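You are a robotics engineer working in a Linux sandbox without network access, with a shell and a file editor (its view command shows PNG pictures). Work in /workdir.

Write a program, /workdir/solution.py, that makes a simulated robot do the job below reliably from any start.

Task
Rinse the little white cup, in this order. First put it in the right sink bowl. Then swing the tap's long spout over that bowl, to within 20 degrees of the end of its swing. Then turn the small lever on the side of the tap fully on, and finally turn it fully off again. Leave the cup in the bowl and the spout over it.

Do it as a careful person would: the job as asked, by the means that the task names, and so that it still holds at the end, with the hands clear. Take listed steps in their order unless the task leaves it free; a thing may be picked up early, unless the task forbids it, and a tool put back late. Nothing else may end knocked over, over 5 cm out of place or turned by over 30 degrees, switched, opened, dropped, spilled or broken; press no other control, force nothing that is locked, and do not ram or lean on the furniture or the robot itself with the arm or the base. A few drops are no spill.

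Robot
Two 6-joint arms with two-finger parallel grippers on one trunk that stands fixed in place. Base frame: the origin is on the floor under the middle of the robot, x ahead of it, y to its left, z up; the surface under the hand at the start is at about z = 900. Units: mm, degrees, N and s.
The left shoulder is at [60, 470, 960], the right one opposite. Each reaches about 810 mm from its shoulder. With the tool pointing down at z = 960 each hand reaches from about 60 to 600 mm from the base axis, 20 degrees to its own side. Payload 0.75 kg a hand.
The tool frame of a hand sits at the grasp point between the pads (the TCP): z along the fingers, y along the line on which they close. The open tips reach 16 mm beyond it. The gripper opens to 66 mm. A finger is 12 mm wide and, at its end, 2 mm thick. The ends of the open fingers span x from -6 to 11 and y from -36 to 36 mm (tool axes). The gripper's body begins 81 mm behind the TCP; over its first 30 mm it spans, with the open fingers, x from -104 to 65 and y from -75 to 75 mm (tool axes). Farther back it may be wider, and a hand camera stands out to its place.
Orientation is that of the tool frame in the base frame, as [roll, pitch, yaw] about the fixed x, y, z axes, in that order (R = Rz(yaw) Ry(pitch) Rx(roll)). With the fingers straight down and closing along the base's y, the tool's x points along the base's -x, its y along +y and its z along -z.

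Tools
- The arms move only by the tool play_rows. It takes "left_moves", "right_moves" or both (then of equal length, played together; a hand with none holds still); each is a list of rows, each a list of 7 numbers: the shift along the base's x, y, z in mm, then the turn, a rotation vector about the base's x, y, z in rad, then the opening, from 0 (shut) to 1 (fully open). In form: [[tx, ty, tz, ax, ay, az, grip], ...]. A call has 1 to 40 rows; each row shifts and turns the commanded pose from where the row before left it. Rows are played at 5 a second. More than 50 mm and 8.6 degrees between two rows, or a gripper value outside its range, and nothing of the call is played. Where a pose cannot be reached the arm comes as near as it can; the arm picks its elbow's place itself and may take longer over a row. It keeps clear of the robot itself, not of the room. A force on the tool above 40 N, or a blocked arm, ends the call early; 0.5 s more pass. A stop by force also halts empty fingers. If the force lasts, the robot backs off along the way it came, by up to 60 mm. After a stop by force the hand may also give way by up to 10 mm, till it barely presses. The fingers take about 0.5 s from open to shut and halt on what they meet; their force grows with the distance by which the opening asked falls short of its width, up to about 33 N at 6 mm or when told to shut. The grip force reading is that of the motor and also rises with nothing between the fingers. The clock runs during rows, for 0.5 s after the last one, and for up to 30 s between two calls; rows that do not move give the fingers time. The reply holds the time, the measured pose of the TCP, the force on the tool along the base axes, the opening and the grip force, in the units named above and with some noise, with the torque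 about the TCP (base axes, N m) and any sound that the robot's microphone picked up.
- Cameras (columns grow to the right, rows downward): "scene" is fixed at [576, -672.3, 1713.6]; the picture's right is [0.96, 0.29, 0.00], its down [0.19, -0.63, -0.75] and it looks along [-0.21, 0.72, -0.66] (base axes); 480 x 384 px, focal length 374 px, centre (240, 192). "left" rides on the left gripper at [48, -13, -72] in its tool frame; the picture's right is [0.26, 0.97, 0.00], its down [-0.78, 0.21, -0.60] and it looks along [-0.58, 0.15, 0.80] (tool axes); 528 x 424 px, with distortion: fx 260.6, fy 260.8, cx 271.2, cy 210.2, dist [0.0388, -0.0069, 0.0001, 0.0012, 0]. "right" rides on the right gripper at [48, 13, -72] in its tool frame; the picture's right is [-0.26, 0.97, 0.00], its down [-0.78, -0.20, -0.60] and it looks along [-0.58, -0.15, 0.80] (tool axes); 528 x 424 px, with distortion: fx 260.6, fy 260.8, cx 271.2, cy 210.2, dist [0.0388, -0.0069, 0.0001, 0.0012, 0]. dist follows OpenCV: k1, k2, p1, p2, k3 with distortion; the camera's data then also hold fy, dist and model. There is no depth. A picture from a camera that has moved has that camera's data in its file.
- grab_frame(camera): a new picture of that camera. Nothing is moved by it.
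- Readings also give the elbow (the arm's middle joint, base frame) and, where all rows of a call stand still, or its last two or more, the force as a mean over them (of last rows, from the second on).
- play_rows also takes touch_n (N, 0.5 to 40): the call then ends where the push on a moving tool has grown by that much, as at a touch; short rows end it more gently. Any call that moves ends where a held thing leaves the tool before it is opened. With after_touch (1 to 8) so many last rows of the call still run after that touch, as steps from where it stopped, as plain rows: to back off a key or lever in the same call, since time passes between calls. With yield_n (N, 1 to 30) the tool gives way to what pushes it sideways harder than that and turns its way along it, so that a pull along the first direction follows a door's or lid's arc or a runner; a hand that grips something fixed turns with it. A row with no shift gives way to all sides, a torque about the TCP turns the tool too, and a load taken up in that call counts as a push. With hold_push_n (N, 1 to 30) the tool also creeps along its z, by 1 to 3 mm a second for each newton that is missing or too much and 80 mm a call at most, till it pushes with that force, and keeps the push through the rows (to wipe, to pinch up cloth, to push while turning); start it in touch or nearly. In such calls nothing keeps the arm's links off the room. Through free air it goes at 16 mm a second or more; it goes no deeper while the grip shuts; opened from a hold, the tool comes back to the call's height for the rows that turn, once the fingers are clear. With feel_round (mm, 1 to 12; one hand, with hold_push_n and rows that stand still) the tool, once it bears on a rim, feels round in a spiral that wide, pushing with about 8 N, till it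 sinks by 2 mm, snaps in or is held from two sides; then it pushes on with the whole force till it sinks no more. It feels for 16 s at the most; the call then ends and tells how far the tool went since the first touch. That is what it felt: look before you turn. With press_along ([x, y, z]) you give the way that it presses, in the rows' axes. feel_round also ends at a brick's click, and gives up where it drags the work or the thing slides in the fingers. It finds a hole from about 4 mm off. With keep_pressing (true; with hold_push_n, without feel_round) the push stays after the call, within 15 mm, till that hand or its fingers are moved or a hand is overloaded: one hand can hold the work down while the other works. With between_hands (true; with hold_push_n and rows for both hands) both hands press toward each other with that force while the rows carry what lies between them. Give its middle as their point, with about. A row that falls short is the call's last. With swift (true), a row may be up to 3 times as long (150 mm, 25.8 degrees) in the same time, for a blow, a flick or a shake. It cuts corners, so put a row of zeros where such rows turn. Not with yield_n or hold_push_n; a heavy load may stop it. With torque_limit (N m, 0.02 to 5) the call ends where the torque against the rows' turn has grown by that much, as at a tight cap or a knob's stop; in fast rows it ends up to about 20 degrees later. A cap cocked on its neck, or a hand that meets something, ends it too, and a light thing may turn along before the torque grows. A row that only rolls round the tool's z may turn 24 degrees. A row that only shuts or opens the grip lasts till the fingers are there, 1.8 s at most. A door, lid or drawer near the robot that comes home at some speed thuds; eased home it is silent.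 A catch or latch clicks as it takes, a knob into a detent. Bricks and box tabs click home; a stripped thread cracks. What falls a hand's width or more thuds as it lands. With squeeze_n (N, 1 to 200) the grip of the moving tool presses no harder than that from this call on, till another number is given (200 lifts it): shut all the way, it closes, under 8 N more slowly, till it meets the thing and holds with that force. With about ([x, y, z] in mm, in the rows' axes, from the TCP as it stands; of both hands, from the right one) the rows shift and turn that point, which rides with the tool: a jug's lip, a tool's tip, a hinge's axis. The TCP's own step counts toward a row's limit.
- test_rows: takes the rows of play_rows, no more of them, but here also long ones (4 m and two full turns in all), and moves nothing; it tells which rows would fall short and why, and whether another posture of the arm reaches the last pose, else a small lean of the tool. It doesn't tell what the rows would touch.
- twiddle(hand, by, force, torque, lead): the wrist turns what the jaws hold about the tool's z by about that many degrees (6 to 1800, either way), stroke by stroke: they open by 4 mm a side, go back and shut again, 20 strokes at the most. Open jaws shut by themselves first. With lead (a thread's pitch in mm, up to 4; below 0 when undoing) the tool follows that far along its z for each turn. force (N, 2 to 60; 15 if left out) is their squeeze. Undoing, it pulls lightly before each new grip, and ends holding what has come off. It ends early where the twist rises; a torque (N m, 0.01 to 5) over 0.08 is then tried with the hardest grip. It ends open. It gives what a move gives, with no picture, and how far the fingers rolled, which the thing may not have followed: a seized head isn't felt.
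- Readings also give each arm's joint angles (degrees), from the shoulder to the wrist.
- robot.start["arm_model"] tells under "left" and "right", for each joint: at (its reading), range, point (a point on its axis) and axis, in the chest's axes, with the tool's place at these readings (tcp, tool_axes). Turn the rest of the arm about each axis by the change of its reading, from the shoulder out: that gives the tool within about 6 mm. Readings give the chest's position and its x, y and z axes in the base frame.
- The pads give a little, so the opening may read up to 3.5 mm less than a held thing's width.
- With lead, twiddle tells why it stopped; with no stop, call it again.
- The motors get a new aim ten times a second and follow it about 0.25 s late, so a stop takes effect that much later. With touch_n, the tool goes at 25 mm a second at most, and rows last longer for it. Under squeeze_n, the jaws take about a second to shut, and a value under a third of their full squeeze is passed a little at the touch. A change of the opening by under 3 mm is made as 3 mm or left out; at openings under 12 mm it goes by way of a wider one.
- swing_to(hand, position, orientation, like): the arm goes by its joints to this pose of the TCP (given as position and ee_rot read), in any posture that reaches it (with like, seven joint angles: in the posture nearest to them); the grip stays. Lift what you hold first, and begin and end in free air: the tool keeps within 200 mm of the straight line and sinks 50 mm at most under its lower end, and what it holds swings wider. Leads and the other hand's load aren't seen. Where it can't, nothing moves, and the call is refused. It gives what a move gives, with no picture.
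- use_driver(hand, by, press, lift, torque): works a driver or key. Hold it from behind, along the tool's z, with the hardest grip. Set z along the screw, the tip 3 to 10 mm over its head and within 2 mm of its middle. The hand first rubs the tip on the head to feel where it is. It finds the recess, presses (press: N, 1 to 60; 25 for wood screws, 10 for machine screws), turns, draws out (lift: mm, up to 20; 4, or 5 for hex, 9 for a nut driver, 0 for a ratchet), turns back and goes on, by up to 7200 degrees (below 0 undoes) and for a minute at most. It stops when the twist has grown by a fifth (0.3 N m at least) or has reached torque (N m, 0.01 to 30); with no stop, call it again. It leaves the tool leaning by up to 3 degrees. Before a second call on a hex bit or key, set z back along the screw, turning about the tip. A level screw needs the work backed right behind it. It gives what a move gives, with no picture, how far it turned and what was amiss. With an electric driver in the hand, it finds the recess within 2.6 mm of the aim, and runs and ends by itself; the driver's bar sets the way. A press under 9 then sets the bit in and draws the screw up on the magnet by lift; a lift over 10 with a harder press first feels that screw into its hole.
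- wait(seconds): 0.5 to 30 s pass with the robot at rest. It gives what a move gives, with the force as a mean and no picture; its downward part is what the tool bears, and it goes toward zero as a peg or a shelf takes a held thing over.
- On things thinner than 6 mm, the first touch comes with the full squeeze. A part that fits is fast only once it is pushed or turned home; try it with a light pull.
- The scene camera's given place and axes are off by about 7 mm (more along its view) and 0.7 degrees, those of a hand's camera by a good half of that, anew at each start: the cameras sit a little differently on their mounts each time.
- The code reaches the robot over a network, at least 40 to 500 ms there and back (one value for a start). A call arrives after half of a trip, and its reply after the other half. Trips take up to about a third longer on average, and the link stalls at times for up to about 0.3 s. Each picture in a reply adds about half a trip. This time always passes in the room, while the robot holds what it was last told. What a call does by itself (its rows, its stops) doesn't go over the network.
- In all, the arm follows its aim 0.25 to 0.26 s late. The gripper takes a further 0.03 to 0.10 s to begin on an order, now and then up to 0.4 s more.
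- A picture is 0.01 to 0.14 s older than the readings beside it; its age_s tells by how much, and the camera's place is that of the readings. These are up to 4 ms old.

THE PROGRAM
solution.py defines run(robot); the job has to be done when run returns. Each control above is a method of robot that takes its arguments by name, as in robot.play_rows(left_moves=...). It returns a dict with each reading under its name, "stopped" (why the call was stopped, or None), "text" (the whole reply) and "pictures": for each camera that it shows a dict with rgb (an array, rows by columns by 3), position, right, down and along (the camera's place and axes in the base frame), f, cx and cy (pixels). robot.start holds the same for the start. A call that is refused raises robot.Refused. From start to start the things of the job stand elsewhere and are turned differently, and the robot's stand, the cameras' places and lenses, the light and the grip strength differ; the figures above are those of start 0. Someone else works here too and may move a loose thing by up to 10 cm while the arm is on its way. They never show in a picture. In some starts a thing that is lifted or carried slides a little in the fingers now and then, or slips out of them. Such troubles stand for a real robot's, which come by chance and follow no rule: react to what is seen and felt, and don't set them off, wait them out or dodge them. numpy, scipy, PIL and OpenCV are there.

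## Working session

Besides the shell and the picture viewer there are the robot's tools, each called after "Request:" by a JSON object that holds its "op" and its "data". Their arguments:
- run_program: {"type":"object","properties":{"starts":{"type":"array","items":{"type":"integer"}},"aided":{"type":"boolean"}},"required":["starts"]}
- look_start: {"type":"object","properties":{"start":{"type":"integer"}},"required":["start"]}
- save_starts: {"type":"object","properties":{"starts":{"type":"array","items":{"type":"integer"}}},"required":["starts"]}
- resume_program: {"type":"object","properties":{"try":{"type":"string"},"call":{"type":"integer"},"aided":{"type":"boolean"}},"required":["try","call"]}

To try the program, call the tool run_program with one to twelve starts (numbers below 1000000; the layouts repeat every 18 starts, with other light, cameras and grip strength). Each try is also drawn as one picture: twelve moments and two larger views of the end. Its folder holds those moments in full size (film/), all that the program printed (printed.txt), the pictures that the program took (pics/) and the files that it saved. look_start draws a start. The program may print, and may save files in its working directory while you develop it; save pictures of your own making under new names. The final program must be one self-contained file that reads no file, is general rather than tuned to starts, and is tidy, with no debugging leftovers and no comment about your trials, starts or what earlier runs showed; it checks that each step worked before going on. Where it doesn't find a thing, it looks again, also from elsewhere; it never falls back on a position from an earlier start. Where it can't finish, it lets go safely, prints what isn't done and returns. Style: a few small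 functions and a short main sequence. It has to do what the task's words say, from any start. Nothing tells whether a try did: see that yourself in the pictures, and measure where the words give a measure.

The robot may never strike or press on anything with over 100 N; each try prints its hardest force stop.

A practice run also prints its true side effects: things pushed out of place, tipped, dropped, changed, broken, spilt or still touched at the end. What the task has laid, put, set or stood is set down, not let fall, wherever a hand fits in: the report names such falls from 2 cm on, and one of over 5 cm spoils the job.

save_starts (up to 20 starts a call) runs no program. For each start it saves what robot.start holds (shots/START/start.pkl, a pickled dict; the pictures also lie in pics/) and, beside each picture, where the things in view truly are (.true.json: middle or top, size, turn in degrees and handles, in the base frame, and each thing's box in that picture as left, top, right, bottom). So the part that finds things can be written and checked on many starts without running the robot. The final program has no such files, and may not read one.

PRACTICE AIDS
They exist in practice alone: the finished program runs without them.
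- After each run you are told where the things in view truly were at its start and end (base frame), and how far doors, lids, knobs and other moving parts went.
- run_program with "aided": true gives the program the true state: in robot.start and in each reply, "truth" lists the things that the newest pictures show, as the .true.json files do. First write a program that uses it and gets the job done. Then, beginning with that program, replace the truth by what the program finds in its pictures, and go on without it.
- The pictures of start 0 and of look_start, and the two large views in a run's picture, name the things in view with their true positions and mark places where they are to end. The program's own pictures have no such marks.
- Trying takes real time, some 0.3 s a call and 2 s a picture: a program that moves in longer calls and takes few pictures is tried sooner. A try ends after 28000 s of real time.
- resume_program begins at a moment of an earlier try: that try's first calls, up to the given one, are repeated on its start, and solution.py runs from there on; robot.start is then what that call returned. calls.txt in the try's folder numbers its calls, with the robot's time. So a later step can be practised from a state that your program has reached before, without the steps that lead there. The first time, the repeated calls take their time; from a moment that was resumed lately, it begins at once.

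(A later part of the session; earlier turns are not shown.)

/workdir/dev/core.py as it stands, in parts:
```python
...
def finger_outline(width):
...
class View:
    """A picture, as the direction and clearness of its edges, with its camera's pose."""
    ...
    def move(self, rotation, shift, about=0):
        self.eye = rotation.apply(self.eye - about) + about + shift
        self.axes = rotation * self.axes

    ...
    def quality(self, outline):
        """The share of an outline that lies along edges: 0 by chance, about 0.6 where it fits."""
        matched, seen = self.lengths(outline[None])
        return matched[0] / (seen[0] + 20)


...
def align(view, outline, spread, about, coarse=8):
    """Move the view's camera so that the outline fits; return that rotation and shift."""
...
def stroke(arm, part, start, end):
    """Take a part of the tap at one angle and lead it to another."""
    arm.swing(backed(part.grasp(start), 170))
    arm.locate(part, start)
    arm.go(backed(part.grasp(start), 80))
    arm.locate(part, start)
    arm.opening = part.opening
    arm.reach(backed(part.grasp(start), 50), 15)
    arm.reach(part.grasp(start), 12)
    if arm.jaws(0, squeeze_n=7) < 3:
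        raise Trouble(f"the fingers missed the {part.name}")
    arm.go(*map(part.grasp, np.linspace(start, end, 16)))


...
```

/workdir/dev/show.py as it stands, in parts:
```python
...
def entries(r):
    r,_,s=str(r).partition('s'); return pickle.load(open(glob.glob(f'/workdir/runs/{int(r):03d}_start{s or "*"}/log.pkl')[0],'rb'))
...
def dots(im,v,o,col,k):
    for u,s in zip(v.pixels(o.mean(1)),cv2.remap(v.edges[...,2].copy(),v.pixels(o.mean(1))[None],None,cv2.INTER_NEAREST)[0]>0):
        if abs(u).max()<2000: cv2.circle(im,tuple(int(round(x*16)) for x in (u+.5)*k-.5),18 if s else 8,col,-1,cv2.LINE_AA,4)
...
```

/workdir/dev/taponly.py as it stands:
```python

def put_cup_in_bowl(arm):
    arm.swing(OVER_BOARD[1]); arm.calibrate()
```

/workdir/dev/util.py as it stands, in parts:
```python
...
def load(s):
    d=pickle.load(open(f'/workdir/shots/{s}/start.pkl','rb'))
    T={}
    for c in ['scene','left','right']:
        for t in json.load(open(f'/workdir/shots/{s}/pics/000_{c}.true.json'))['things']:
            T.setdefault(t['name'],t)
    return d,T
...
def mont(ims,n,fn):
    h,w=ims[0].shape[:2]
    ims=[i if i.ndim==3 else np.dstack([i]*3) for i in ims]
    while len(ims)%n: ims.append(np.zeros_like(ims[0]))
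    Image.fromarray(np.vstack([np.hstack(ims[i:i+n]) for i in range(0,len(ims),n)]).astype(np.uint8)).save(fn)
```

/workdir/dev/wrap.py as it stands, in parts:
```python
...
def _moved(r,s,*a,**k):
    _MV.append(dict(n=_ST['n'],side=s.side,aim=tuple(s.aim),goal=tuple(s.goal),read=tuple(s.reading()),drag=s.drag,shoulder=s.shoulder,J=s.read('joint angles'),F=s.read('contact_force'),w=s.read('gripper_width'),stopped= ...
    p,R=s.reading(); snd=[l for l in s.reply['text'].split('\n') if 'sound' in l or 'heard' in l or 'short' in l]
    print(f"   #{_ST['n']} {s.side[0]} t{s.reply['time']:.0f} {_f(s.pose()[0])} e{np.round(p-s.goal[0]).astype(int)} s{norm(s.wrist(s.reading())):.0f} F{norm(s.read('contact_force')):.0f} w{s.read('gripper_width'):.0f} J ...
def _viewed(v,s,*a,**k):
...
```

Request:
{"op": "run_program", "data": {"starts": [20,21,22,23,24,25]}}

```text
start 20: the program ran to its end; ended at 212 s after 109 calls; force stops 1, the hardest at 40 N; side effects: none; picture: runs/013_start20/film.png
truly, at the start (base frame, mm): kahawa cup middle [419.0, -175.0, 927.0], turned 7.0 degrees; sink right top [490.0, 55.0, 754.0], turned -90.0 degrees; sink swivel spout middle [630.0, 241.0, 1136.0], turned to -10.0 degrees (shut -50.0, open 50.0); sink tap lever middle [695.0, 181.0, 969.0], turned to 0.0 degrees (shut 0.0, open 50.0); microwave door middle [379.0, -595.0, 1021.0], turned to 0.0 degrees (shut 0.0, open 100.0); microwave timer middle [231.0, -721.0, 965.0], turned to 0.0 degrees (shut 0.0, open 180.0); microwave middle [457.0, -723.0, 1017.0], turned -134.0 degrees; tea glass middle [516.0, -280.0, 943.0], turned -90.0 degrees; sandwich maker plug middle [240.0, 783.0, 921.0], turned 142.0 degrees; white plate middle [688.0, -375.0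, 1168.0], turned 0.0 degrees; white plate middle [688.0, -341.0, 1168.0], turned 0.0 degrees; flask stopper middle [528.0, 815.0, 1142.0], turned -30.0 degrees; white plate middle [688.0, -307.0, 1168.0], turned 0.0 degrees; white plate middle [688.0, -273.0, 1168.0], turned 0.0 degrees; dish rack middle [686.0, -290.0, 1054.0], turned -90.0 degrees; vacuum flask middle [543.0, 806.0, 1011.0], turned -30.0 degrees
truly, at the end (base frame, mm): kahawa cup middle [519.0, 33.0, 778.0], turned 65.0 degrees; sink swivel spout middle [650.0, 182.0, 1136.0], turned to 46.8 degrees (shut -50.0, open 50.0); sink tap lever middle [695.0, 181.0, 969.0], turned to -0.0 degrees (shut 0.0, open 50.0); tea glass middle [516.0, -280.0, 943.0], turned -90.0 degrees; white plate middle [688.0, -239.0, 1168.0], turned 0.0 degrees; white plate middle [688.0, -273.0, 1168.0], turned 0.0 degrees; white plate middle [688.0, -307.0, 1168.0], turned 0.0 degrees; white plate middle [688.0, -341.0, 1168.0], turned 0.0 degrees; dish rack middle [686.0, -290.0, 1054.0], turned -90.0 degrees; white plate middle [688.0, -375.0, 1168.0], turned 0.0 degrees; microwave door middle [379.0, -595.0, 1021.0], turned to 0.0 degrees (shut 0.0, open 100.0); sandwich maker plug middle [240.0, 783.0, 921.0], turned 142.0 degrees; flask stopper middle [528.0, 815.0, 1142.0], turned -30.0 degrees
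truly, parts that move: sink swivel spout turns from -50 (shut) to 50 (open) degrees: -10 at the start, -10 to 46.8 on the way, 46.8 at the end; sink tap lever turns from 0 (shut) to 50 (open) degrees: 0 at the start, 0 to 50 on the way, -0 at the end; microwave door turns from 0 (shut) to 100 (open) degrees: 0 at the start, 0 to 0 on the way, 0 at the end; microwave timer turns from 0 (shut) to 180 (open) degrees: 0 at the start, 0 to 0 on the way, 0 at the end

start 21: the program ran to its end; ended at 152 s after 91 calls; force stops 0; side effects: none; picture: runs/013_start21/film.png
truly, at the start (base frame, mm): kahawa cup middle [388.0, -167.0, 927.0], turned 102.0 degrees; sink right top [490.0, 55.0, 754.0], turned -90.0 degrees; sink swivel spout middle [630.0, 241.0, 1136.0], turned to -10.0 degrees (shut -50.0, open 50.0); sink tap lever middle [695.0, 181.0, 969.0], turned to 0.0 degrees (shut 0.0, open 50.0); microwave door middle [379.0, -595.0, 1021.0], turned to 0.0 degrees (shut 0.0, open 100.0); tea glass middle [340.0, -335.0, 943.0], turned -90.0 degrees; microwave middle [457.0, -723.0, 1017.0], turned -134.0 degrees; sandwich maker plug middle [240.0, 783.0, 921.0], turned 142.0 degrees; white plate middle [688.0, -375.0, 1168.0], turned 0.0 degrees; white plate middle [688.0, -341.0, 1168.0], turned 0.0 degrees; flask stopper middle [528.0, 815.0, 1142.0], turned -30.0 degrees; white plate middle [688.0, -307.0, 1168.0], turned 0.0 degrees; white plate middle [688.0, -273.0, 1168.0], turned 0.0 degrees; dish rack middle [686.0, -290.0, 1054.0], turned -90.0 degrees; vacuum flask middle [543.0, 806.0, 1011.0], turned -30.0 degrees
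truly, at the end (base frame, mm): kahawa cup middle [522.0, 41.0, 778.0], turned 173.0 degrees; sink swivel spout middle [652.0, 180.0, 1136.0], turned to 49.3 degrees (shut -50.0, open 50.0); sink tap lever middle [695.0, 181.0, 969.0], turned to -0.0 degrees (shut 0.0, open 50.0); tea glass middle [340.0, -335.0, 943.0], turned -90.0 degrees; white plate middle [688.0, -239.0, 1168.0], turned 0.0 degrees; white plate middle [688.0, -273.0, 1168.0], turned 0.0 degrees; white plate middle [688.0, -307.0, 1168.0], turned 0.0 degrees; dish rack middle [686.0, -290.0, 1054.0], turned -90.0 degrees; white plate middle [688.0, -341.0, 1168.0], turned 0.0 degrees; white plate middle [688.0, -375.0, 1168.0], turned 0.0 degrees; sandwich maker plug middle [240.0, 783.0, 921.0], turned 142.0 degrees; flask stopper middle [528.0, 815.0, 1142.0], turned -30.0 degrees
truly, parts that move: sink swivel spout turns from -50 (shut) to 50 (open) degrees: -10 at the start, -10 to 49.3 on the way, 49.3 at the end; sink tap lever turns from 0 (shut) to 50 (open) degrees: 0 at the start, 0 to 50 on the way, -0 at the end; microwave door turns from 0 (shut) to 100 (open) degrees: 0 at the start, 0 to 0 on the way, 0 at the end

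start 22: the program ran to its end; ended at 141 s after 94 calls; force stops 0; side effects: none; picture: runs/013_start22/film.png
truly, at the start (base frame, mm): kahawa cup middle [443.0, -159.0, 927.0], turned -43.0 degrees; sink right top [490.0, 55.0, 754.0], turned -90.0 degrees; sink swivel spout middle [630.0, 241.0, 1136.0], turned to -10.0 degrees (shut -50.0, open 50.0); sink tap lever middle [695.0, 181.0, 969.0], turned to 0.0 degrees (shut 0.0, open 50.0); microwave door middle [379.0, -595.0, 1021.0], turned to 0.0 degrees (shut 0.0, open 100.0); microwave middle [457.0, -723.0, 1017.0], turned -134.0 degrees; tea glass middle [517.0, -280.0, 943.0], turned -90.0 degrees; sandwich maker plug middle [240.0, 783.0, 921.0], turned 142.0 degrees; white plate middle [688.0, -375.0, 1168.0], turned 0.0 degrees; white plate middle [688.0, -341.0, 1168.0], turned 0.0 degrees; flask stopper middle [528.0, 815.0, 1142.0], turned -30.0 degrees; white plate middle [688.0, -307.0, 1168.0], turned 0.0 degrees; white plate middle [688.0, -273.0, 1168.0], turned 0.0 degrees; dish rack middle [686.0, -290.0, 1054.0], turned -90.0 degrees; vacuum flask middle [543.0, 806.0, 1011.0], turned -30.0 degrees
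truly, at the end (base frame, mm): kahawa cup middle [522.0, 26.0, 778.0], turned 24.0 degrees; sink right top [490.0, 55.0, 754.0], turned -90.0 degrees; sink swivel spout middle [651.0, 181.0, 1136.0], turned to 48.1 degrees (shut -50.0, open 50.0); sink tap lever middle [695.0, 181.0, 969.0], turned to -0.0 degrees (shut 0.0, open 50.0); tea glass middle [517.0, -280.0, 943.0], turned -90.0 degrees; white plate middle [688.0, -239.0, 1168.0], turned 0.0 degrees; white plate middle [688.0, -273.0, 1168.0], turned 0.0 degrees; white plate middle [688.0, -307.0, 1168.0], turned 0.0 degrees; white plate middle [688.0, -341.0, 1168.0], turned 0.0 degrees; dish rack middle [686.0, -290.0, 1054.0], turned -90.0 degrees; white plate middle [688.0, -375.0, 1168.0], turned 0.0 degrees; microwave door middle [379.0, -595.0, 1021.0], turned to 0.0 degrees (shut 0.0, open 100.0); sandwich maker plug middle [240.0, 783.0, 921.0], turned 142.0 degrees; flask stopper middle [528.0, 815.0, 1142.0], turned -30.0 degrees; vacuum flask middle [543.0, 806.0, 1011.0], turned -30.0 degrees
truly, parts that move: sink swivel spout turns from -50 (shut) to 50 (open) degrees: -10 at the start, -10 to 48.1 on the way, 48.1 at the end; sink tap lever turns from 0 (shut) to 50 (open) degrees: 0 at the start, 0 to 50 on the way, -0 at the end; microwave door turns from 0 (shut) to 100 (open) degrees: 0 at the start, 0 to 0 on the way, 0 at the end

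start 23: the program ran to its end; ended at 139 s after 95 calls; force stops 1, the hardest at 47 N; side effects: none; picture: runs/013_start23/film.png
truly, at the start (base frame, mm): kahawa cup middle [451.0, -182.0, 927.0], turned -49.0 degrees; sink right top [540.0, 55.0, 754.0], turned -90.0 degrees; sink swivel spout middle [680.0, 241.0, 1136.0], turned to -10.0 degrees (shut -50.0, open 50.0); sink tap lever middle [745.0, 181.0, 969.0], turned to 0.0 degrees (shut 0.0, open 50.0); microwave door middle [429.0, -595.0, 1021.0], turned to 0.0 degrees (shut 0.0, open 100.0); tea glass middle [390.0, -407.0, 943.0], turned -90.0 degrees; microwave timer middle [281.0, -721.0, 965.0], turned to 0.0 degrees (shut 0.0, open 180.0); microwave middle [507.0, -723.0, 1017.0], turned -134.0 degrees; sandwich maker plug middle [290.0, 783.0, 921.0], turned 142.0 degrees; flask stopper middle [578.0, 815.0, 1142.0], turned -30.0 degrees; white plate middle [738.0, -375.0, 1168.0], turned 0.0 degrees
truly, at the end (base frame, mm): sink swivel spout middle [700.0, 183.0, 1136.0], turned to 46.3 degrees (shut -50.0, open 50.0); sink tap lever middle [745.0, 181.0, 969.0], turned to -0.0 degrees (shut 0.0, open 50.0); tea glass middle [390.0, -407.0, 943.0], turned -90.0 degrees; white plate middle [738.0, -239.0, 1168.0], turned 0.0 degrees; white plate middle [738.0, -273.0, 1168.0], turned 0.0 degrees; white plate middle [738.0, -307.0, 1168.0], turned 0.0 degrees; dish rack middle [736.0, -290.0, 1054.0], turned -90.0 degrees; white plate middle [738.0, -341.0, 1168.0], turned 0.0 degrees; white plate middle [738.0, -375.0, 1168.0], turned 0.0 degrees; microwave door middle [429.0, -595.0, 1021.0], turned to 0.0 degrees (shut 0.0, open 100.0); sandwich maker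 plug middle [290.0, 783.0, 921.0], turned 142.0 degrees
truly, parts that move: sink swivel spout turns from -50 (shut) to 50 (open) degrees: -10 at the start, -10 to 46.3 on the way, 46.3 at the end; sink tap lever turns from 0 (shut) to 50 (open) degrees: 0 at the start, 0 to 50 on the way, -0 at the end; microwave door turns from 0 (shut) to 100 (open) degrees: 0 at the start, 0 to 0 on the way, 0 at the end; microwave timer turns from 0 (shut) to 180 (open) degrees: 0 at the start, 0 to 0 on the way, 0 at the end; right sink cupboard door turns from 0 (shut) to 95 (open) degrees: 0 at the start, 0 to 0 on the way, 0 at the end

start 24: the program ran to its end; ended at 187 s after 110 calls; force stops 0; side effects: none; picture: runs/013_start24/film.png
truly, at the start (base frame, mm): kahawa cup middle [421.0, -171.0, 927.0], turned -13.0 degrees; sink right top [490.0, 55.0, 754.0], turned -90.0 degrees; sink swivel spout middle [630.0, 241.0, 1136.0], turned to -10.0 degrees (shut -50.0, open 50.0); sink tap lever middle [695.0, 181.0, 969.0], turned to 0.0 degrees (shut 0.0, open 50.0); microwave door middle [379.0, -595.0, 1021.0], turned to 0.0 degrees (shut 0.0, open 100.0); microwave power middle [231.0, -721.0, 1040.0], turned to 100.0 degrees (shut 0.0, open 100.0); microwave timer middle [231.0, -721.0, 965.0], turned to 0.0 degrees (shut 0.0, open 180.0); microwave middle [457.0, -723.0, 1017.0], turned -134.0 degrees; tea glass middle [535.0, -280.0, 943.0], turned -90.0 degrees; white plate middle [688.0, -375.0, 1168.0], turned 0.0 degrees; white plate middle [688.0, -341.0, 1168.0], turned 0.0 degrees; white plate middle [688.0, -307.0, 1168.0], turned 0.0 degrees; white plate middle [688.0, -273.0, 1168.0], turned 0.0 degrees; dish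 rack middle [686.0, -290.0, 1054.0], turned -90.0 degrees; vacuum flask middle [543.0, 806.0, 1011.0], turned -30.0 degrees
truly, at the end (base frame, mm): kahawa cup middle [520.0, 22.0, 778.0], turned 74.0 degrees; sink right top [490.0, 55.0, 754.0], turned -90.0 degrees; sink swivel spout middle [648.0, 184.0, 1136.0], turned to 44.9 degrees (shut -50.0, open 50.0); sink tap lever middle [695.0, 181.0, 969.0], turned to -0.0 degrees (shut 0.0, open 50.0); tea glass middle [535.0, -280.0, 943.0], turned -90.0 degrees; white plate middle [688.0, -239.0, 1168.0], turned 0.0 degrees; white plate middle [688.0, -273.0, 1168.0], turned 0.0 degrees; white plate middle [688.0, -307.0, 1168.0], turned 0.0 degrees; dish rack middle [686.0, -290.0, 1054.0], turned -90.0 degrees; white plate middle [688.0, -341.0, 1168.0], turned 0.0 degrees; white plate middle [688.0, -375.0, 1168.0], turned 0.0 degrees; microwave door middle [379.0, -595.0, 1021.0], turned to 0.0 degrees (shut 0.0, open 100.0)
truly, parts that move: sink swivel spout turns from -50 (shut) to 50 (open) degrees: -10 at the start, -10 to 44.9 on the way, 44.9 at the end; sink tap lever turns from 0 (shut) to 50 (open) degrees: 0 at the start, 0 to 50 on the way, -0 at the end; microwave door turns from 0 (shut) to 100 (open) degrees: 0 at the start, 0 to 0 on the way, 0 at the end; microwave power turns from 0 (shut) to 100 (open) degrees: 100 at the start, 100 to 100 on the way, 100 at the end; microwave timer turns from 0 (shut) to 180 (open) degrees: 0 at the start, 0 to 0 on the way, 0 at the end

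start 25: the program ran to its end; ended at 158 s after 93 calls; force stops 0; side effects: none; picture: runs/013_start25/film.png
truly, at the start (base frame, mm): kahawa cup middle [392.0, -186.0, 927.0], turned 42.0 degrees; sink right top [490.0, 55.0, 754.0], turned -90.0 degrees; sink swivel spout middle [630.0, 241.0, 1136.0], turned to -10.0 degrees (shut -50.0, open 50.0); sink tap lever middle [695.0, 181.0, 969.0], turned to 0.0 degrees (shut 0.0, open 50.0); microwave door middle [379.0, -595.0, 1021.0], turned to 0.0 degrees (shut 0.0, open 100.0); tea glass middle [445.0, -280.0, 943.0], turned -90.0 degrees; microwave timer middle [231.0, -721.0, 965.0], turned to 0.0 degrees (shut 0.0, open 180.0); microwave middle [457.0, -723.0, 1017.0], turned -134.0 degrees; white plate middle [688.0, -375.0, 1168.0], turned 0.0 degrees; white plate middle [688.0, -341.0, 1168.0], turned 0.0 degrees; white plate middle [688.0, -307.0, 1168.0], turned 0.0 degrees; white plate middle [688.0, -273.0, 1168.0], turned 0.0 degrees; dish rack middle [686.0, -290.0, 1054.0], turned -90.0 degrees; vacuum flask middle [543.0, 806.0, 1011.0], turned -30.0 degrees; white plate middle [688.0, -239.0, 1168.0], turned 0.0 degrees
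truly, at the end (base frame, mm): kahawa cup middle [524.0, 30.0, 778.0], turned 129.0 degrees; sink right top [490.0, 55.0, 754.0], turned -90.0 degrees; sink swivel spout middle [650.0, 183.0, 1136.0], turned to 46.3 degrees (shut -50.0, open 50.0); sink tap lever middle [695.0, 181.0, 969.0], turned to -0.0 degrees (shut 0.0, open 50.0); tea glass middle [445.0, -280.0, 943.0], turned -90.0 degrees; white plate middle [688.0, -239.0, 1168.0], turned 0.0 degrees; white plate middle [688.0, -273.0, 1168.0], turned 0.0 degrees; white plate middle [688.0, -307.0, 1168.0], turned 0.0 degrees; dish rack middle [686.0, -290.0, 1054.0], turned -90.0 degrees; white plate middle [688.0, -341.0, 1168.0], turned 0.0 degrees; white plate middle [688.0, -375.0, 1168.0], turned 0.0 degrees; microwave door middle [379.0, -595.0, 1021.0], turned to 0.0 degrees (shut 0.0, open 100.0)
truly, parts that move: sink swivel spout turns from -50 (shut) to 50 (open) degrees: -10 at the start, -10 to 46.3 on the way, 46.3 at the end; sink tap lever turns from 0 (shut) to 50 (open) degrees: 0 at the start, 0 to 50 on the way, -0 at the end; microwave door turns from 0 (shut) to 100 (open) degrees: 0 at the start, 0 to 0 on the way, 0 at the end; microwave timer turns from 0 (shut) to 180 (open) degrees: 0 at the start, 0 to 0 on the way, 0 at the end
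```

```bash
cd /workdir; dev/q 13 | cut -c1-190
```

```text
== 013_start20 r[-4.8 2.2 5.2] l[ 0.1 -1. -2.9] pitch 30
 loc 46 60 53 61 71 63 64 65 67 67 57 57 64 65 59 55 66 59 56 65 | cup 56 66 58 56 63 69 60 50
  S-8.0 (39 53 55) S46.5 (55 42 35) L0.0 (42 31 17) L50.0 (46 27 20) L50.0 (48 25 22) L7.0 (45 27 00) L0.5 (50 32 00)
    #65 l t122 [ 150 126 1018] e[0 0 0] s493 F1 w7 J[ 83 -24 100] stopped in row 17 (left hand): the force on the tool passed its limit at 40 N (the readings are from after t
    Looking again: the left hand was stopped on its way.
== 013_start21 r[-4.9 -1.1 13.1] l[ 0.3 2.7 -0.5] pitch 35
 loc 48 60 55 62 70 62 62 65 69 70 59 57 66 67 54 48 70 | cup 46 56 55 53 62 63 64 50
  S-9.5 (54 32 53) S49.0 (71 45 38) L1.0 (40 29 56) L50.0 (41 22 15) L50.0 (45 22 13) L1.0 (34 29 55)
== 013_start22 r[-6.3 -3.1 4.2] l[ 7. -2.7 -0.6] pitch 30
 loc 53 60 60 63 70 66 61 62 63 63 59 57 65 63 62 54 64 | cup 50 65 60 55 58 64 66 53
  S-9.5 (65 48 43) S48.0 (41 42 38) L0.0 (47 13 18) L50.0 (43 18 16) L50.0 (47 18 15) L0.0 (47 14 00)
== 013_start23 r[-6.3 -0.3 4.7] l[-6.3 0.8 8.2] pitch 35
 loc 46 62 55 63 70 64 63 64 68 66 57 52 69 66 57 53 71 | cup 56 62 61 54 63 66 61 53
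  S-8.0 (60 42 45) S46.5 (23 46 34) L0.0 (53 33 00) L50.0 (48 -05 22) L50.0 (50 -03 24) L0.0 (47 34 00)
    #67 l t96 [ 152 126 1019] e[0 0 0] s534 F3 w8 J[ 94 -19 90] stopped in row 17 (left hand): the force on the tool passed its limit at 47 N (the readings are from after the
    Looking again: the left hand was stopped on its way.
== 013_start24 r[-4.8 -3.6 9.1] l[-1.4 -5.3 -2.6] pitch 30
 loc 55 59 58 62 66 62 63 66 60 61 56 55 62 61 51 54 62 54 55 63 | cup 59 64 55 58 62 67 63 55
  S-10.5 (17 66 45) S45.0 (67 48 48) L0.0 (44 49 00) L50.0 (42 56 28) L50.0 (41 56 28) L5.0 (41 46 00) L0.0 (46 49 00)
== 013_start25 r[-2.7 -2.1 2.8] l[-2. -1.9 1.6] pitch 35
 loc 45 57 51 62 65 61 63 64 64 63 56 54 60 60 56 54 62 | cup 55 61 55 52 61 69 60 52
  S-9.5 (29 54 52) S47.0 (28 53 46) L0.5 (44 37 07) L50.0 (45 45 25) L50.0 (44 45 23) L0.5 (46 38 00)
```

```bash
cd /workdir/dev; ./p 13 23 | grep -E '^cup' | tail -2; sed -i 's/squeeze_n=7/squeeze_n=4/' core.py; sed -i "s/ w{s.read('gripper_width'):.0f} / w{s.read('gripper_width'):.0f} g{s.read('grip_force'):.0f} /" wrap.py; cat core.py wrap.py taponly.py > ../solution.py
```

```text
cup #23 ([24 -42 824] [-0.03 -0.14 0.99]) q 0.61 held [-1 -28 3][-0.43 -0.25 -0.87]
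cup #27 ([23 -37 804] [0.03 0.01 1.]) q 0.53 held [3 -18 26][-0.55 -0.21 -0.81]
```

View /workdir/runs/013_start23/film.png

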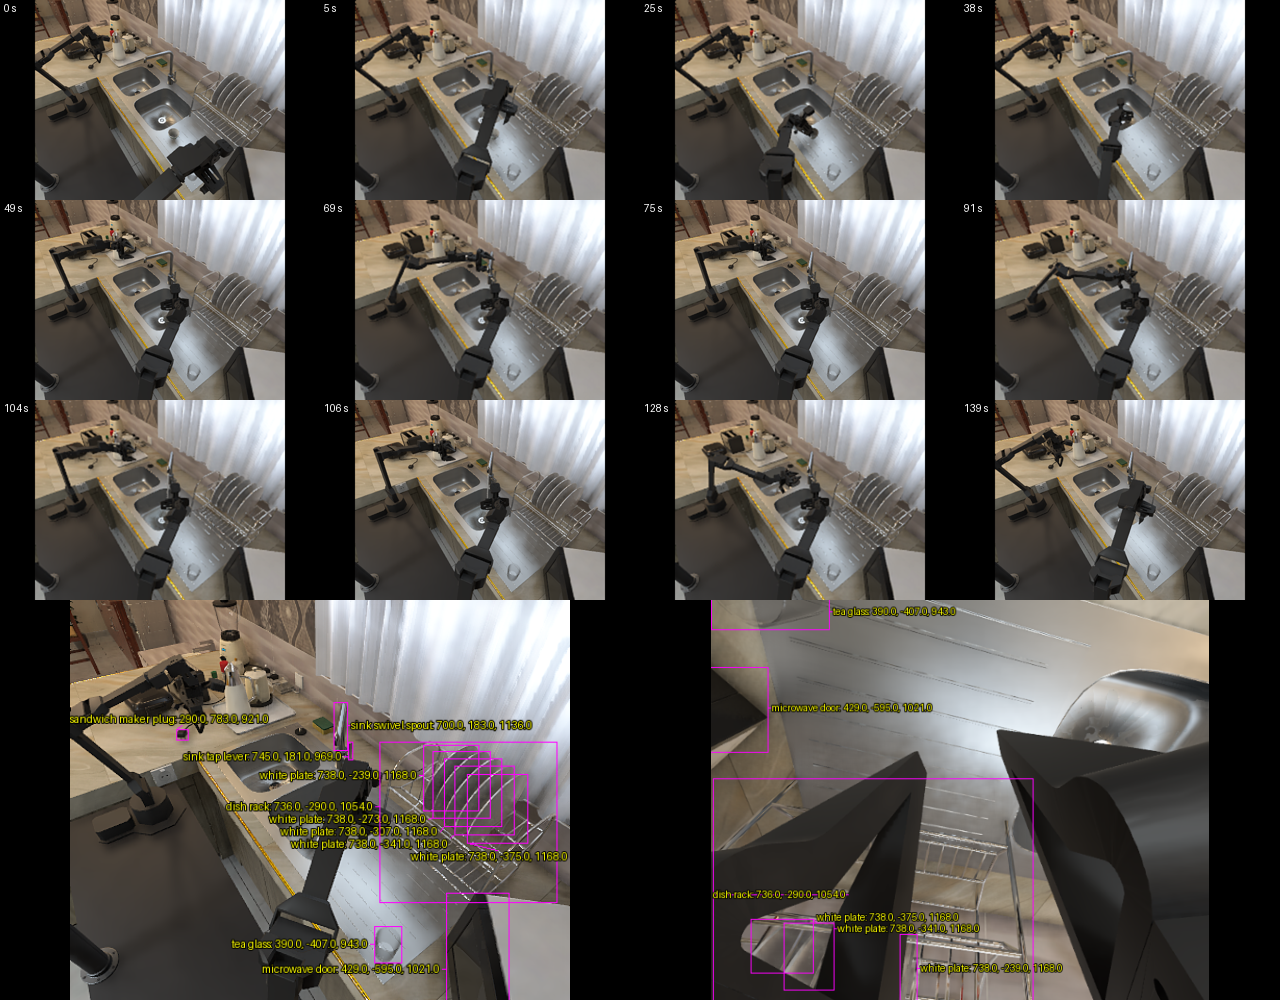

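Request:
{"op": "run_program", "data": {"starts": [20,23,24], "aided": true}}

```text
start 20: the program ran to its end; ended at 262 s after 133 calls; force stops 0; side effects: none; picture: runs/014_start20/film.png
truly, at the start (base frame, mm): kahawa cup middle [419.0, -175.0, 927.0], turned 7.0 degrees; sink right top [490.0, 55.0, 754.0], turned -90.0 degrees; sink swivel spout middle [630.0, 241.0, 1136.0], turned to -10.0 degrees (shut -50.0, open 50.0); sink tap lever middle [695.0, 181.0, 969.0], turned to 0.0 degrees (shut 0.0, open 50.0); microwave door middle [379.0, -595.0, 1021.0], turned to 0.0 degrees (shut 0.0, open 100.0); microwave timer middle [231.0, -721.0, 965.0], turned to 0.0 degrees (shut 0.0, open 180.0); microwave middle [457.0, -723.0, 1017.0], turned -134.0 degrees; tea glass middle [516.0, -280.0, 943.0], turned -90.0 degrees; sandwich maker plug middle [240.0, 783.0, 921.0], turned 142.0 degrees; white plate middle [688.0, -375.0, 1168.0], turned 0.0 degrees; white plate middle [688.0, -341.0, 1168.0], turned 0.0 degrees; flask stopper middle [528.0, 815.0, 1142.0], turned -30.0 degrees; white plate middle [688.0, -307.0, 1168.0], turned 0.0 degrees; white plate middle [688.0, -273.0, 1168.0], turned 0.0 degrees; dish rack middle [686.0, -290.0, 1054.0], turned -90.0 degrees; vacuum flask middle [543.0, 806.0, 1011.0], turned -30.0 degrees
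truly, at the end (base frame, mm): kahawa cup middle [419.0, -175.0, 927.0], turned 7.0 degrees; sink swivel spout middle [653.0, 180.0, 1136.0], turned to 50.0 degrees (shut -50.0, open 50.0); sink tap lever middle [695.0, 181.0, 969.0], turned to -0.0 degrees (shut 0.0, open 50.0); tea glass middle [516.0, -280.0, 943.0], turned -90.0 degrees; white plate middle [688.0, -239.0, 1168.0], turned 0.0 degrees; white plate middle [688.0, -273.0, 1168.0], turned 0.0 degrees; white plate middle [688.0, -307.0, 1168.0], turned 0.0 degrees; white plate middle [688.0, -341.0, 1168.0], turned 0.0 degrees; dish rack middle [686.0, -290.0, 1054.0], turned -90.0 degrees; white plate middle [688.0, -375.0, 1168.0], turned 0.0 degrees; microwave door middle [379.0, -595.0, 1021.0], turned to 0.0 degrees (shut 0.0, open 100.0); sandwich maker plug middle [240.0, 783.0, 921.0], turned 142.0 degrees; flask stopper middle [528.0, 815.0, 1142.0], turned -30.0 degrees
truly, parts that move: sink swivel spout turns from -50 (shut) to 50 (open) degrees: -10 at the start, -10 to 50 on the way, 50 at the end; sink tap lever turns from 0 (shut) to 50 (open) degrees: 0 at the start, 0 to 50 on the way, -0 at the end; microwave door turns from 0 (shut) to 100 (open) degrees: 0 at the start, 0 to 0 on the way, 0 at the end; microwave timer turns from 0 (shut) to 180 (open) degrees: 0 at the start, 0 to 0 on the way, 0 at the end

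start 23: the program ran to its end; ended at 136 s after 88 calls; force stops 1, the hardest at 41 N; side effects: none; picture: runs/014_start23/film.png
truly, at the start (base frame, mm): kahawa cup middle [451.0, -182.0, 927.0], turned -49.0 degrees; sink right top [540.0, 55.0, 754.0], turned -90.0 degrees; sink swivel spout middle [680.0, 241.0, 1136.0], turned to -10.0 degrees (shut -50.0, open 50.0); sink tap lever middle [745.0, 181.0, 969.0], turned to 0.0 degrees (shut 0.0, open 50.0); microwave door middle [429.0, -595.0, 1021.0], turned to 0.0 degrees (shut 0.0, open 100.0); tea glass middle [390.0, -407.0, 943.0], turned -90.0 degrees; microwave timer middle [281.0, -721.0, 965.0], turned to 0.0 degrees (shut 0.0, open 180.0); microwave middle [507.0, -723.0, 1017.0], turned -134.0 degrees; sandwich maker plug middle [290.0, 783.0, 921.0], turned 142.0 degrees; flask stopper middle [578.0, 815.0, 1142.0], turned -30.0 degrees; white plate middle [738.0, -375.0, 1168.0], turned 0.0 degrees
truly, at the end (base frame, mm): kahawa cup middle [451.0, -182.0, 927.0], turned -49.0 degrees; sink swivel spout middle [703.0, 180.0, 1136.0], turned to 50.0 degrees (shut -50.0, open 50.0); sink tap lever middle [745.0, 181.0, 969.0], turned to -0.0 degrees (shut 0.0, open 50.0); tea glass middle [390.0, -407.0, 943.0], turned -90.0 degrees; white plate middle [738.0, -239.0, 1168.0], turned 0.0 degrees; white plate middle [738.0, -273.0, 1168.0], turned 0.0 degrees; white plate middle [738.0, -307.0, 1168.0], turned 0.0 degrees; white plate middle [738.0, -341.0, 1168.0], turned 0.0 degrees; dish rack middle [736.0, -290.0, 1054.0], turned -90.0 degrees; white plate middle [738.0, -375.0, 1168.0], turned 0.0 degrees; microwave door middle [429.0, -595.0, 1021.0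], turned to 0.0 degrees (shut 0.0, open 100.0); sandwich maker plug middle [290.0, 783.0, 921.0], turned 142.0 degrees
truly, parts that move: sink swivel spout turns from -50 (shut) to 50 (open) degrees: -10 at the start, -10 to 50 on the way, 50 at the end; sink tap lever turns from 0 (shut) to 50 (open) degrees: 0 at the start, 0 to 50 on the way, -0 at the end; microwave door turns from 0 (shut) to 100 (open) degrees: 0 at the start, 0 to 0 on the way, 0 at the end; microwave timer turns from 0 (shut) to 180 (open) degrees: 0 at the start, 0 to 0 on the way, 0 at the end

start 24: the program ran to its end; ended at 232 s after 137 calls; force stops 1, the hardest at 40 N; side effects: none; picture: runs/014_start24/film.png
truly, at the start (base frame, mm): kahawa cup middle [421.0, -171.0, 927.0], turned -13.0 degrees; sink right top [490.0, 55.0, 754.0], turned -90.0 degrees; sink swivel spout middle [630.0, 241.0, 1136.0], turned to -10.0 degrees (shut -50.0, open 50.0); sink tap lever middle [695.0, 181.0, 969.0], turned to 0.0 degrees (shut 0.0, open 50.0); microwave door middle [379.0, -595.0, 1021.0], turned to 0.0 degrees (shut 0.0, open 100.0); microwave power middle [231.0, -721.0, 1040.0], turned to 100.0 degrees (shut 0.0, open 100.0); microwave timer middle [231.0, -721.0, 965.0], turned to 0.0 degrees (shut 0.0, open 180.0); microwave middle [457.0, -723.0, 1017.0], turned -134.0 degrees; tea glass middle [535.0, -280.0, 943.0], turned -90.0 degrees; white plate middle [688.0, -375.0, 1168.0], turned 0.0 degrees; white plate middle [688.0, -341.0, 1168.0], turned 0.0 degrees; white plate middle [688.0, -307.0, 1168.0], turned 0.0 degrees; white plate middle [688.0, -273.0, 1168.0], turned 0.0 degrees; dish rack middle [686.0, -290.0, 1054.0],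 turned -90.0 degrees; vacuum flask middle [543.0, 806.0, 1011.0], turned -30.0 degrees
truly, at the end (base frame, mm): kahawa cup middle [421.0, -171.0, 927.0], turned -13.0 degrees; sink right top [490.0, 55.0, 754.0], turned -90.0 degrees; sink swivel spout middle [653.0, 180.0, 1136.0], turned to 50.0 degrees (shut -50.0, open 50.0); sink tap lever middle [695.0, 181.0, 969.0], turned to -0.0 degrees (shut 0.0, open 50.0); tea glass middle [535.0, -280.0, 943.0], turned -90.0 degrees; white plate middle [688.0, -239.0, 1168.0], turned 0.0 degrees; white plate middle [688.0, -273.0, 1168.0], turned 0.0 degrees; white plate middle [688.0, -307.0, 1168.0], turned 0.0 degrees; white plate middle [688.0, -341.0, 1168.0], turned 0.0 degrees; dish rack middle [686.0, -290.0, 1054.0], turned -90.0 degrees; white plate middle [688.0, -375.0, 1168.0], turned 0.0 degrees; microwave door middle [379.0, -595.0, 1021.0], turned to 0.0 degrees (shut 0.0, open 100.0)
truly, parts that move: sink swivel spout turns from -50 (shut) to 50 (open) degrees: -10 at the start, -10 to 50 on the way, 50 at the end; sink tap lever turns from 0 (shut) to 50 (open) degrees: 0 at the start, 0 to 50 on the way, -0 at the end; microwave door turns from 0 (shut) to 100 (open) degrees: 0 at the start, 0 to 0 on the way, 0 at the end; microwave power turns from 0 (shut) to 100 (open) degrees: 100 at the start, 100 to 100 on the way, 100 at the end; microwave timer turns from 0 (shut) to 180 (open) degrees: 0 at the start, 0 to 0 on the way, 0 at the end
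```

```bash
cd /workdir; dev/q 14 | grep -v ' loc' | cut -c1-150; W=130 dev/p 14 | grep -E ' l t.*T:(lv|sp)|=='
```

```text
== 014_start20 r[-4.9 1.5 4.6] l[ 0.3 -1.1 -2.8]
  S-9.0 (30 58 68) S-3.5 (63 54 67) S27.5 (54 35 59) S50.0 (75 39 45) L1.0 (46 32 58) L50.0 (45 26 15) L50.0 (48 26 15) L30.5 (48 16 32) L20.0 (48 22 
    #22 l t41 [ 54 170 1174] e[0 0 0] s457 F7 w18 g10 J[ 95 48 -16] stopped in row 5 (left hand): the held thing left the tool; the commanded pose is 
    Looking again: the left hand was stopped on its way.
    #39 l t73 [ 78 94 1173] e[0 0 0] s496 F6 w18 g1 J[ 93 36 -11] stopped in row 11 (left hand): the held thing left the tool; the commanded pose is n
    Looking again: the left hand was stopped on its way.
    #55 l t104 [ 117 54 1172] e[0 0 0] s537 F1 w17 g2 J[86 33 -4] stopped in row 17 (left hand): the held thing left the tool; the commanded pose is n
    Looking again: the left hand was stopped on its way.
    #94 l t177 [ 170 121 1027] e[0 0 0] s505 F4 w7 g2 J[ 71 -21 111] stopped in row 9 (left hand): the held thing left the tool; the commanded pose is
    Looking again: the left hand was stopped on its way.
    #109 l t209 [ 182 121 1030] e[0 0 0] s513 F2 w6 g20 J[ 67 -21 113] stopped in row 8 (left hand): the held thing left the tool; the commanded pose 
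    Looking again: the left hand was stopped on its way.
== 014_start23 r[-5.6 -0.9 5.4] l[-6.1 0.5 8.5]
  S-11.0 (58 45 55) S32.0 (63 52 50) S50.0 (62 40 39) L0.5 (56 33 54) L49.5 (49 -14 08) L50.0 (49 -15 07) L0.5 (48 33 55)
    #22 l t35 [ 98 71 1172] e[0 0 0] s560 F6 w13 g3 J[79 36 8] stopped in row 15 (left hand): the held thing left the tool; the commanded pose is now 
    Looking again: the left hand was stopped on its way.
    #39 l t62 [ 114 57 1170] e[0 0 0] s576 F1 w17 g3 J[74 36 15] stopped in row 17 (left hand): the held thing left the tool; the commanded pose is no
    Looking again: the left hand was stopped on its way.
    #59 l t91 [ 158 127 1014] e[0 0 0] s541 F2 w7 g17 J[ 99 -20 85] stopped in row 16 (left hand): the force on the tool passed its limit at 41 N (the
    Looking again: the left hand was stopped on its way.
== 014_start24 r[-5.1 -4.7 9.1] l[-1.2 -5.1 -2.9]
  S-10.0 (16 64 61) S-3.0 (21 57 63) S14.0 (62 52 62) S33.5 (28 49 57) S50.0 (61 49 45) L0.5 (45 50 49) L50.0 (41 56 07) L50.0 (40 56 06) L8.0 (40 49 
    #22 l t36 [ 55 177 1176] e[0 0 0] s445 F1 w18 g3 J[ 98 44 -17] stopped in row 4 (left hand): the held thing left the tool; the commanded pose is n
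    Looking again: the left hand was stopped on its way.
    #38 l t63 [ 63 126 1176] e[0 0 0] s467 F4 w17 g3 J[ 97 38 -16] stopped in row 8 (left hand): the held thing left the tool; the commanded pose is n
    Looking again: the left hand was stopped on its way.
    #55 l t91 [ 83 86 1176] e[0 0 0] s491 F2 w18 g3 J[ 97 32 -14] stopped in row 10 (left hand): the held thing left the tool; the commanded pose is n
    Looking again: the left hand was stopped on its way.
    #70 l t117 [ 121 50 1175] e[0 0 0] s536 F7 w15 g12 J[87 29 -2] stopped in row 17 (left hand): the held thing left the tool; the commanded pose is 
    Looking again: the left hand was stopped on its way.
    #91 l t149 [ 153 128 1009] e[0 0 0] s489 F8 w7 g17 J[ 82 -25 104] stopped in row 17 (left hand): the force on the tool passed its limit at 40 N (t
    Looking again: the left hand was stopped on its way.
    #112 l t184 [ 205 120 1035] e[0 0 0] s524 F5 w4 g4 J[ 59 -24 123] stopped in row 17 (left hand): the held thing left the tool; the commanded pose 
    Looking again: the left hand was stopped on its way.
== /workdir/runs/014_start20
 #21 l t39 [57 197 1175] e[0 -1 -4] s456 F16 w21 g3 J[93 51 -15] T:sp-9.9
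 #23 l t42 [55 173 1173] e[1 3 -1] s456 F9 w66 g0 J[95 48 -16] T:sp-3.8
 #38 l t69 [57 183 1174] e[1 0 -4] s456 F7 w20 g3 J[94 47 -15] T:sp-3.6
 #73 l t135 [203 124 1033] e[0 -1 -3] s527 F13 w6 g4 J[64 -22 116] T:lv0.2
 #74 l t140 [150 125 1015] e[3 0 5] s496 F39 w7 g5 J[87 -23 97] T:lv50.0
 #108 l t206 [165 123 1023] e[0 -2 -3] s502 F12 w9 g4 J[76 -21 107] T:lv29.9
 #110 l t211 [182 121 1030] e[0 0 0] s513 F4 w41 g0 J[67 -21 113] T:lv19.3
 #123 l t238 [178 123 1028] e[-1 -2 -3] s508 F14 w8 g21 J[69 -22 113] T:lv19.5
 #124 l t243 [213 120 1030] e[-2 -5 -5] s531 F24 w5 g3 J[53 -22 126] T:lv-0.0
== /workdir/runs/014_start23
 #38 l t58 [79 94 1173] e[0 -2 -6] s534 F13 w19 g3 J[86 36 0] T:sp33.6
 #58 l t88 [206 125 1033] e[1 0 -3] s572 F13 w6 g14 J[83 -18 99] T:lv-0.0
 #79 l t121 [207 122 1028] e[-1 -3 -8] s574 F18 w6 g2 J[81 -17 100] T:lv-0.0
== /workdir/runs/014_start24
 #23 l t38 [55 177 1175] e[0 0 -1] s445 F1 w66 g0 J[97 44 -17] T:sp-3.7
 #37 l t60 [56 182 1176] e[0 -1 0] s448 F6 w19 g3 J[97 45 -16] T:sp-3.6
 #39 l t64 [63 126 1176] e[0 0 0] s467 F5 w66 g0 J[98 38 -16] T:sp13.9
 #54 l t88 [60 138 1176] e[0 -1 -3] s457 F2 w19 g3 J[98 38 -17] T:sp14.0
 #90 l t145 [203 127 1031] e[0 1 -5] s520 F9 w7 g14 J[61 -25 121] T:lv-0.0
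 #111 l t180 [147 126 1007] e[0 1 -4] s487 F16 w10 g12 J[86 -24 101] T:lv49.8
 #127 l t211 [196 126 1037] e[1 1 -1] s519 F2 w6 g5 J[68 -24 115] T:lv7.4
 #128 l t215 [212 124 1034] e[0 -1 -2] s529 F20 w5 g1 J[61 -25 121] T:lv-0.0
```

```bash
cd /workdir/dev; sed -i 's/squeeze_n=4/squeeze_n=7/' core.py; python - <<'E'
import pickle,glob,numpy as np
for d in sorted(glob.glob('/workdir/runs/01[234]_*')):
    M=pickle.load(open(d+'/moves.pkl','rb')); print(d[-11:],end=' ')
    for a,m,b in zip(M,M[1:],M[2:]):
        if m['side']=='left' and a['w']<12 and m['w']<12 and m['read'][0][0]<a['read'][0][0]-20:
            print(m['n'],'F',np.round(a['F']),np.round(m['F']),np.round(b['F']),'d',(m['read'][0]-a['read'][0]).round(),'e',(m['read'][0]-m['goal'][0]).round(),'open',(b['read'][0]-m['read'][0]).round(),bool(m['stopped']))
E
K=1 python show.py 14s23:55 14s20:70 13s21:64 2>&1 | tail -1
```

```text
/012_start1 42 F [-7.  2.  2.] [ 28. -13.   0.] [ 3. -1. -0.] d [-54.   2. -20.] e [ 2.  2. -1.] open [-1.  0.  0.] False
012_start13 57 F [-16.   6.   4.] [18. -7. -1.] [-7.  3. -1.] d [-54.   1. -20.] e [1. 1. 0.] open [-2.  0.  0.] False
013_start20 65 F [-10.   5.   4.] [ 0. -1.  1.] [0. 1. 0.] d [-54.   2. -17.] e [0. 0. 0.] open [0. 0. 0.] True
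013_start21 63 F [-6.  4.  3.] [ 21. -11.   0.] [11. -8. -3.] d [-55.   1. -18.] e [2. 2. 6.] open [-2. -1. -2.] False
013_start22 66 F [-9.  6.  2.] [ 33. -17.   0.] [ 17. -10.  -4.] d [-55.   1. -22.] e [ 4.  2. -0.] open [-4. -3. -3.] False
013_start23 67 F [-8.  4. -0.] [-2.  2.  1.] [ 2. -2. -0.] d [-53.   1. -20.] e [0. 0. 0.] open [ 0.  0. -1.] True
013_start24 66 F [-9.  5.  2.] [ 26. -14.  -1.] [11. -7. -5.] d [-57.   3. -24.] e [2. 3. 0.] open [-3. -1. -3.] False
013_start25 65 F [-12.   6.   2.] [ 28. -14.  -1.] [ 17. -10.  -3.] d [-55.   2. -24.] e [3. 1. 1.] open [-4. -1. -4.] False
014_start20 74 F [-12.   5.   2.] [ 34. -19.  -1.] [15. -8. -4.] d [-53.   2. -18.] e [3. 0. 5.] open [-3. -0. -5.] False
014_start23 59 F [-11.   4.   4.] [-1.  1.  0.] [ 5. -2.  1.] d [-48.   2. -19.] e [0. 0. 0.] open [1. 0. 2.] True
014_start24 91 F [ 7. -5. -1.] [ 7. -4. -1.] [ 2. -1.  1.] d [-50.   2. -22.] e [0. 0. 0.] open [-0.  0. -1.] True
```

```bash
cd /workdir/dev; cat > t20.py <<'E'
from show import *
def tv(e):
    v=View(e['pic']); v.eye,v.axes=e['eye0'],e['axes0']; p,R=e['pose']; v.move(R.inv(),-p,p); return v
if __name__=='__main__':
  ims=[]
  for r in ['10s13','11s13','13s21','13s24']:
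    e=[e for e in entries(r) if e['cam']=='right'][0]
    v=tv(e); e0=v.eye; o=finger_outline(e['reply']['right_gripper_width'])
    rot,_=align(v,o,(4,3,4,.25,.25,.25),e0); print(r,e0.round(1),(v.eye-e0).round(1),rot.as_rotvec(degrees=True).round(2),v.quality(o).round(2))
    im=cv2.resize((255*(v.rgb/255)**.6).astype('uint8'),None,fx=1.4,fy=1.4,interpolation=cv2.INTER_CUBIC); dots(im,v,o,(255,0,0),1.4); ims.append(im[120:520])
  mont(ims,2,'a.png')
E
python t20.py
```

```text
10s13 [ 48.   12.4 -72.9] [-3.2 -3.  14.3] [-0.18  0.14  0.6 ] 0.69
11s13 [ 47.9  12.5 -73.1] [-0.8 -0.4  5. ] [-0.37  0.06  0.45] 0.55
13s21 [ 47.9  12.6 -73.4] [-4.9 -1.1 13.1] [-0.01  0.12  0.92] 0.7
13s24 [ 47.7  12.2 -73.6] [-4.8 -3.6  9.1] [-0.06 -0.03  0.97] 0.7
```

View /workdir/dev/a.png

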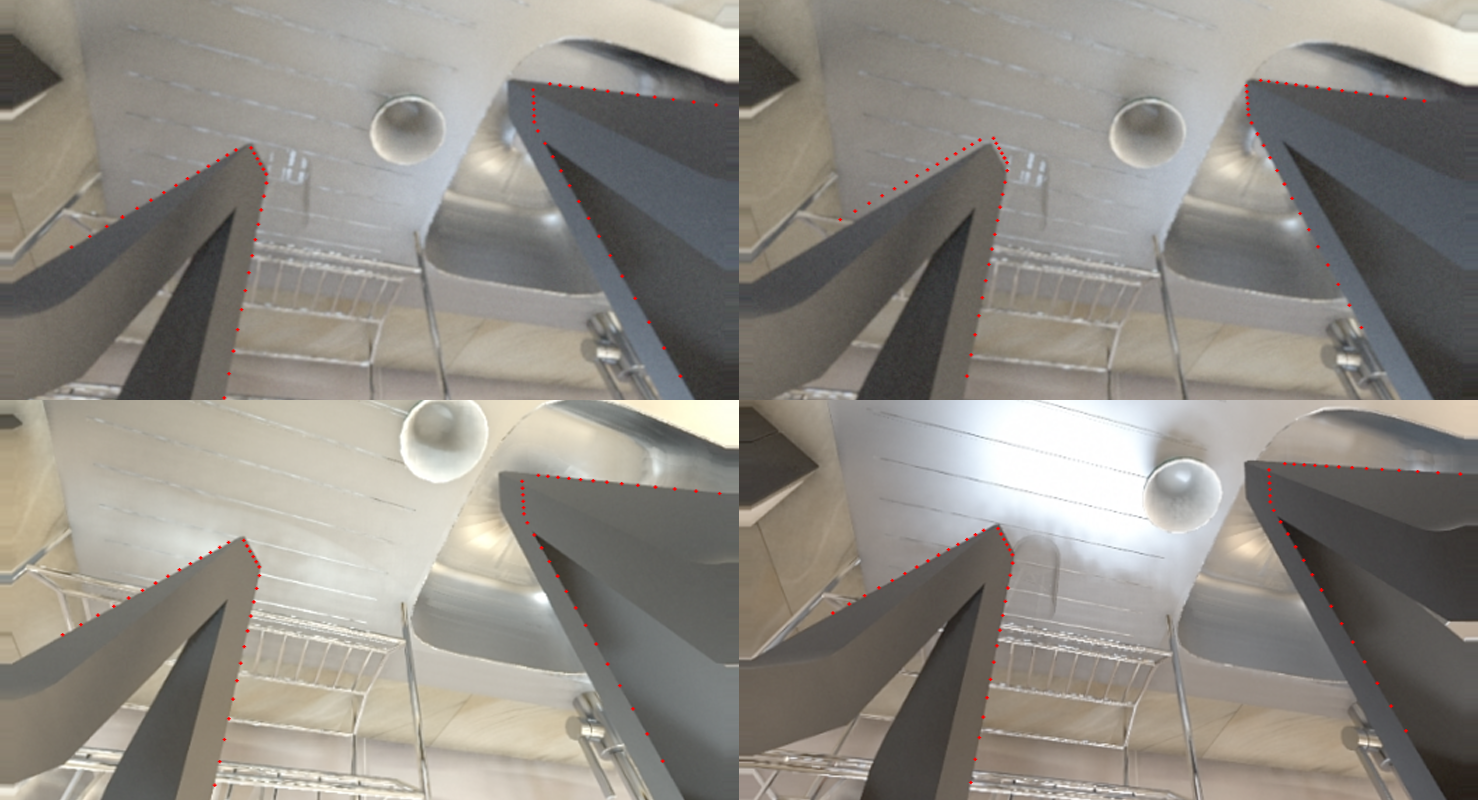

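```bash
cd /workdir/dev; cat > t21.py <<'E'
from t20 import *
e=[e for e in entries('11s13') if e['cam']=='right'][0]
v=tv(e); align(v,finger_outline(66),(4,3,4,.25,.25,.25),v.eye)
def back(u,y):
    d=v.axes.apply(np.linalg.solve(v.lens,[*u,1])); return (v.eye+d*(y-v.eye[1])/d[1]).round(1)
for u in [(389,188),(499,371),(528,277),(363,144),(364,169),(470,371)]: print(u,back(u,33.5))
for u in [(169,232),(147,371),(76,371),(182,188),(193,209),(164,371)]: print(u,back(u,-33.5))
P={'left':[],'right':[]}
for s in range(20):
    d,T=load(s)
    for c in P:
        v=View(d['pictures'][c]); p=np.array(d[c+'_position']); v.move(Rot.from_euler('xyz',d[c+'_ee_rot'],degrees=True).inv(),-p,p); P[c].append(v)
ims=[]
for c in P:
    print(c,np.mean([v.eye for v in P[c]],0),np.std([v.eye for v in P[c]],0))
    for v in P[c][:3]:
        im=(255*(v.rgb/255)**.6).astype('uint8'); dots(im,v,finger_outline(66),(255,0,0),1); ims.append(im)
mont(ims,3,'a.png')
E
python t21.py
```

```text
(389, 188) [ 2.4 33.5 -7.5]
(499, 371) [ -2.4  33.5 -51.5]
(528, 277) [ 17.2  33.5 -49.4]
(363, 144) [ 5.2 33.5 16.4]
(364, 169) [-5.1 33.5 17.4]
(470, 371) [-12.8  33.5 -47.4]
(169, 232) [  2.6 -33.5  -5.3]
(147, 371) [ -9.5 -33.5 -41.2]
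(76, 371) [  8.5 -33.5 -48.1]
(182, 188) [  6.1 -33.5  15.9]
(193, 209) [ -3.7 -33.5  15.4]
(164, 371) [-15.9 -33.5 -38.8]
left [ 48.04819956 -12.88399572 -72.55126179] [0.56031062 0.43882411 0.84798056]
right [ 48.18300007  12.69340753 -73.16028153] [0.55669548 0.4589132  0.55687081]
```

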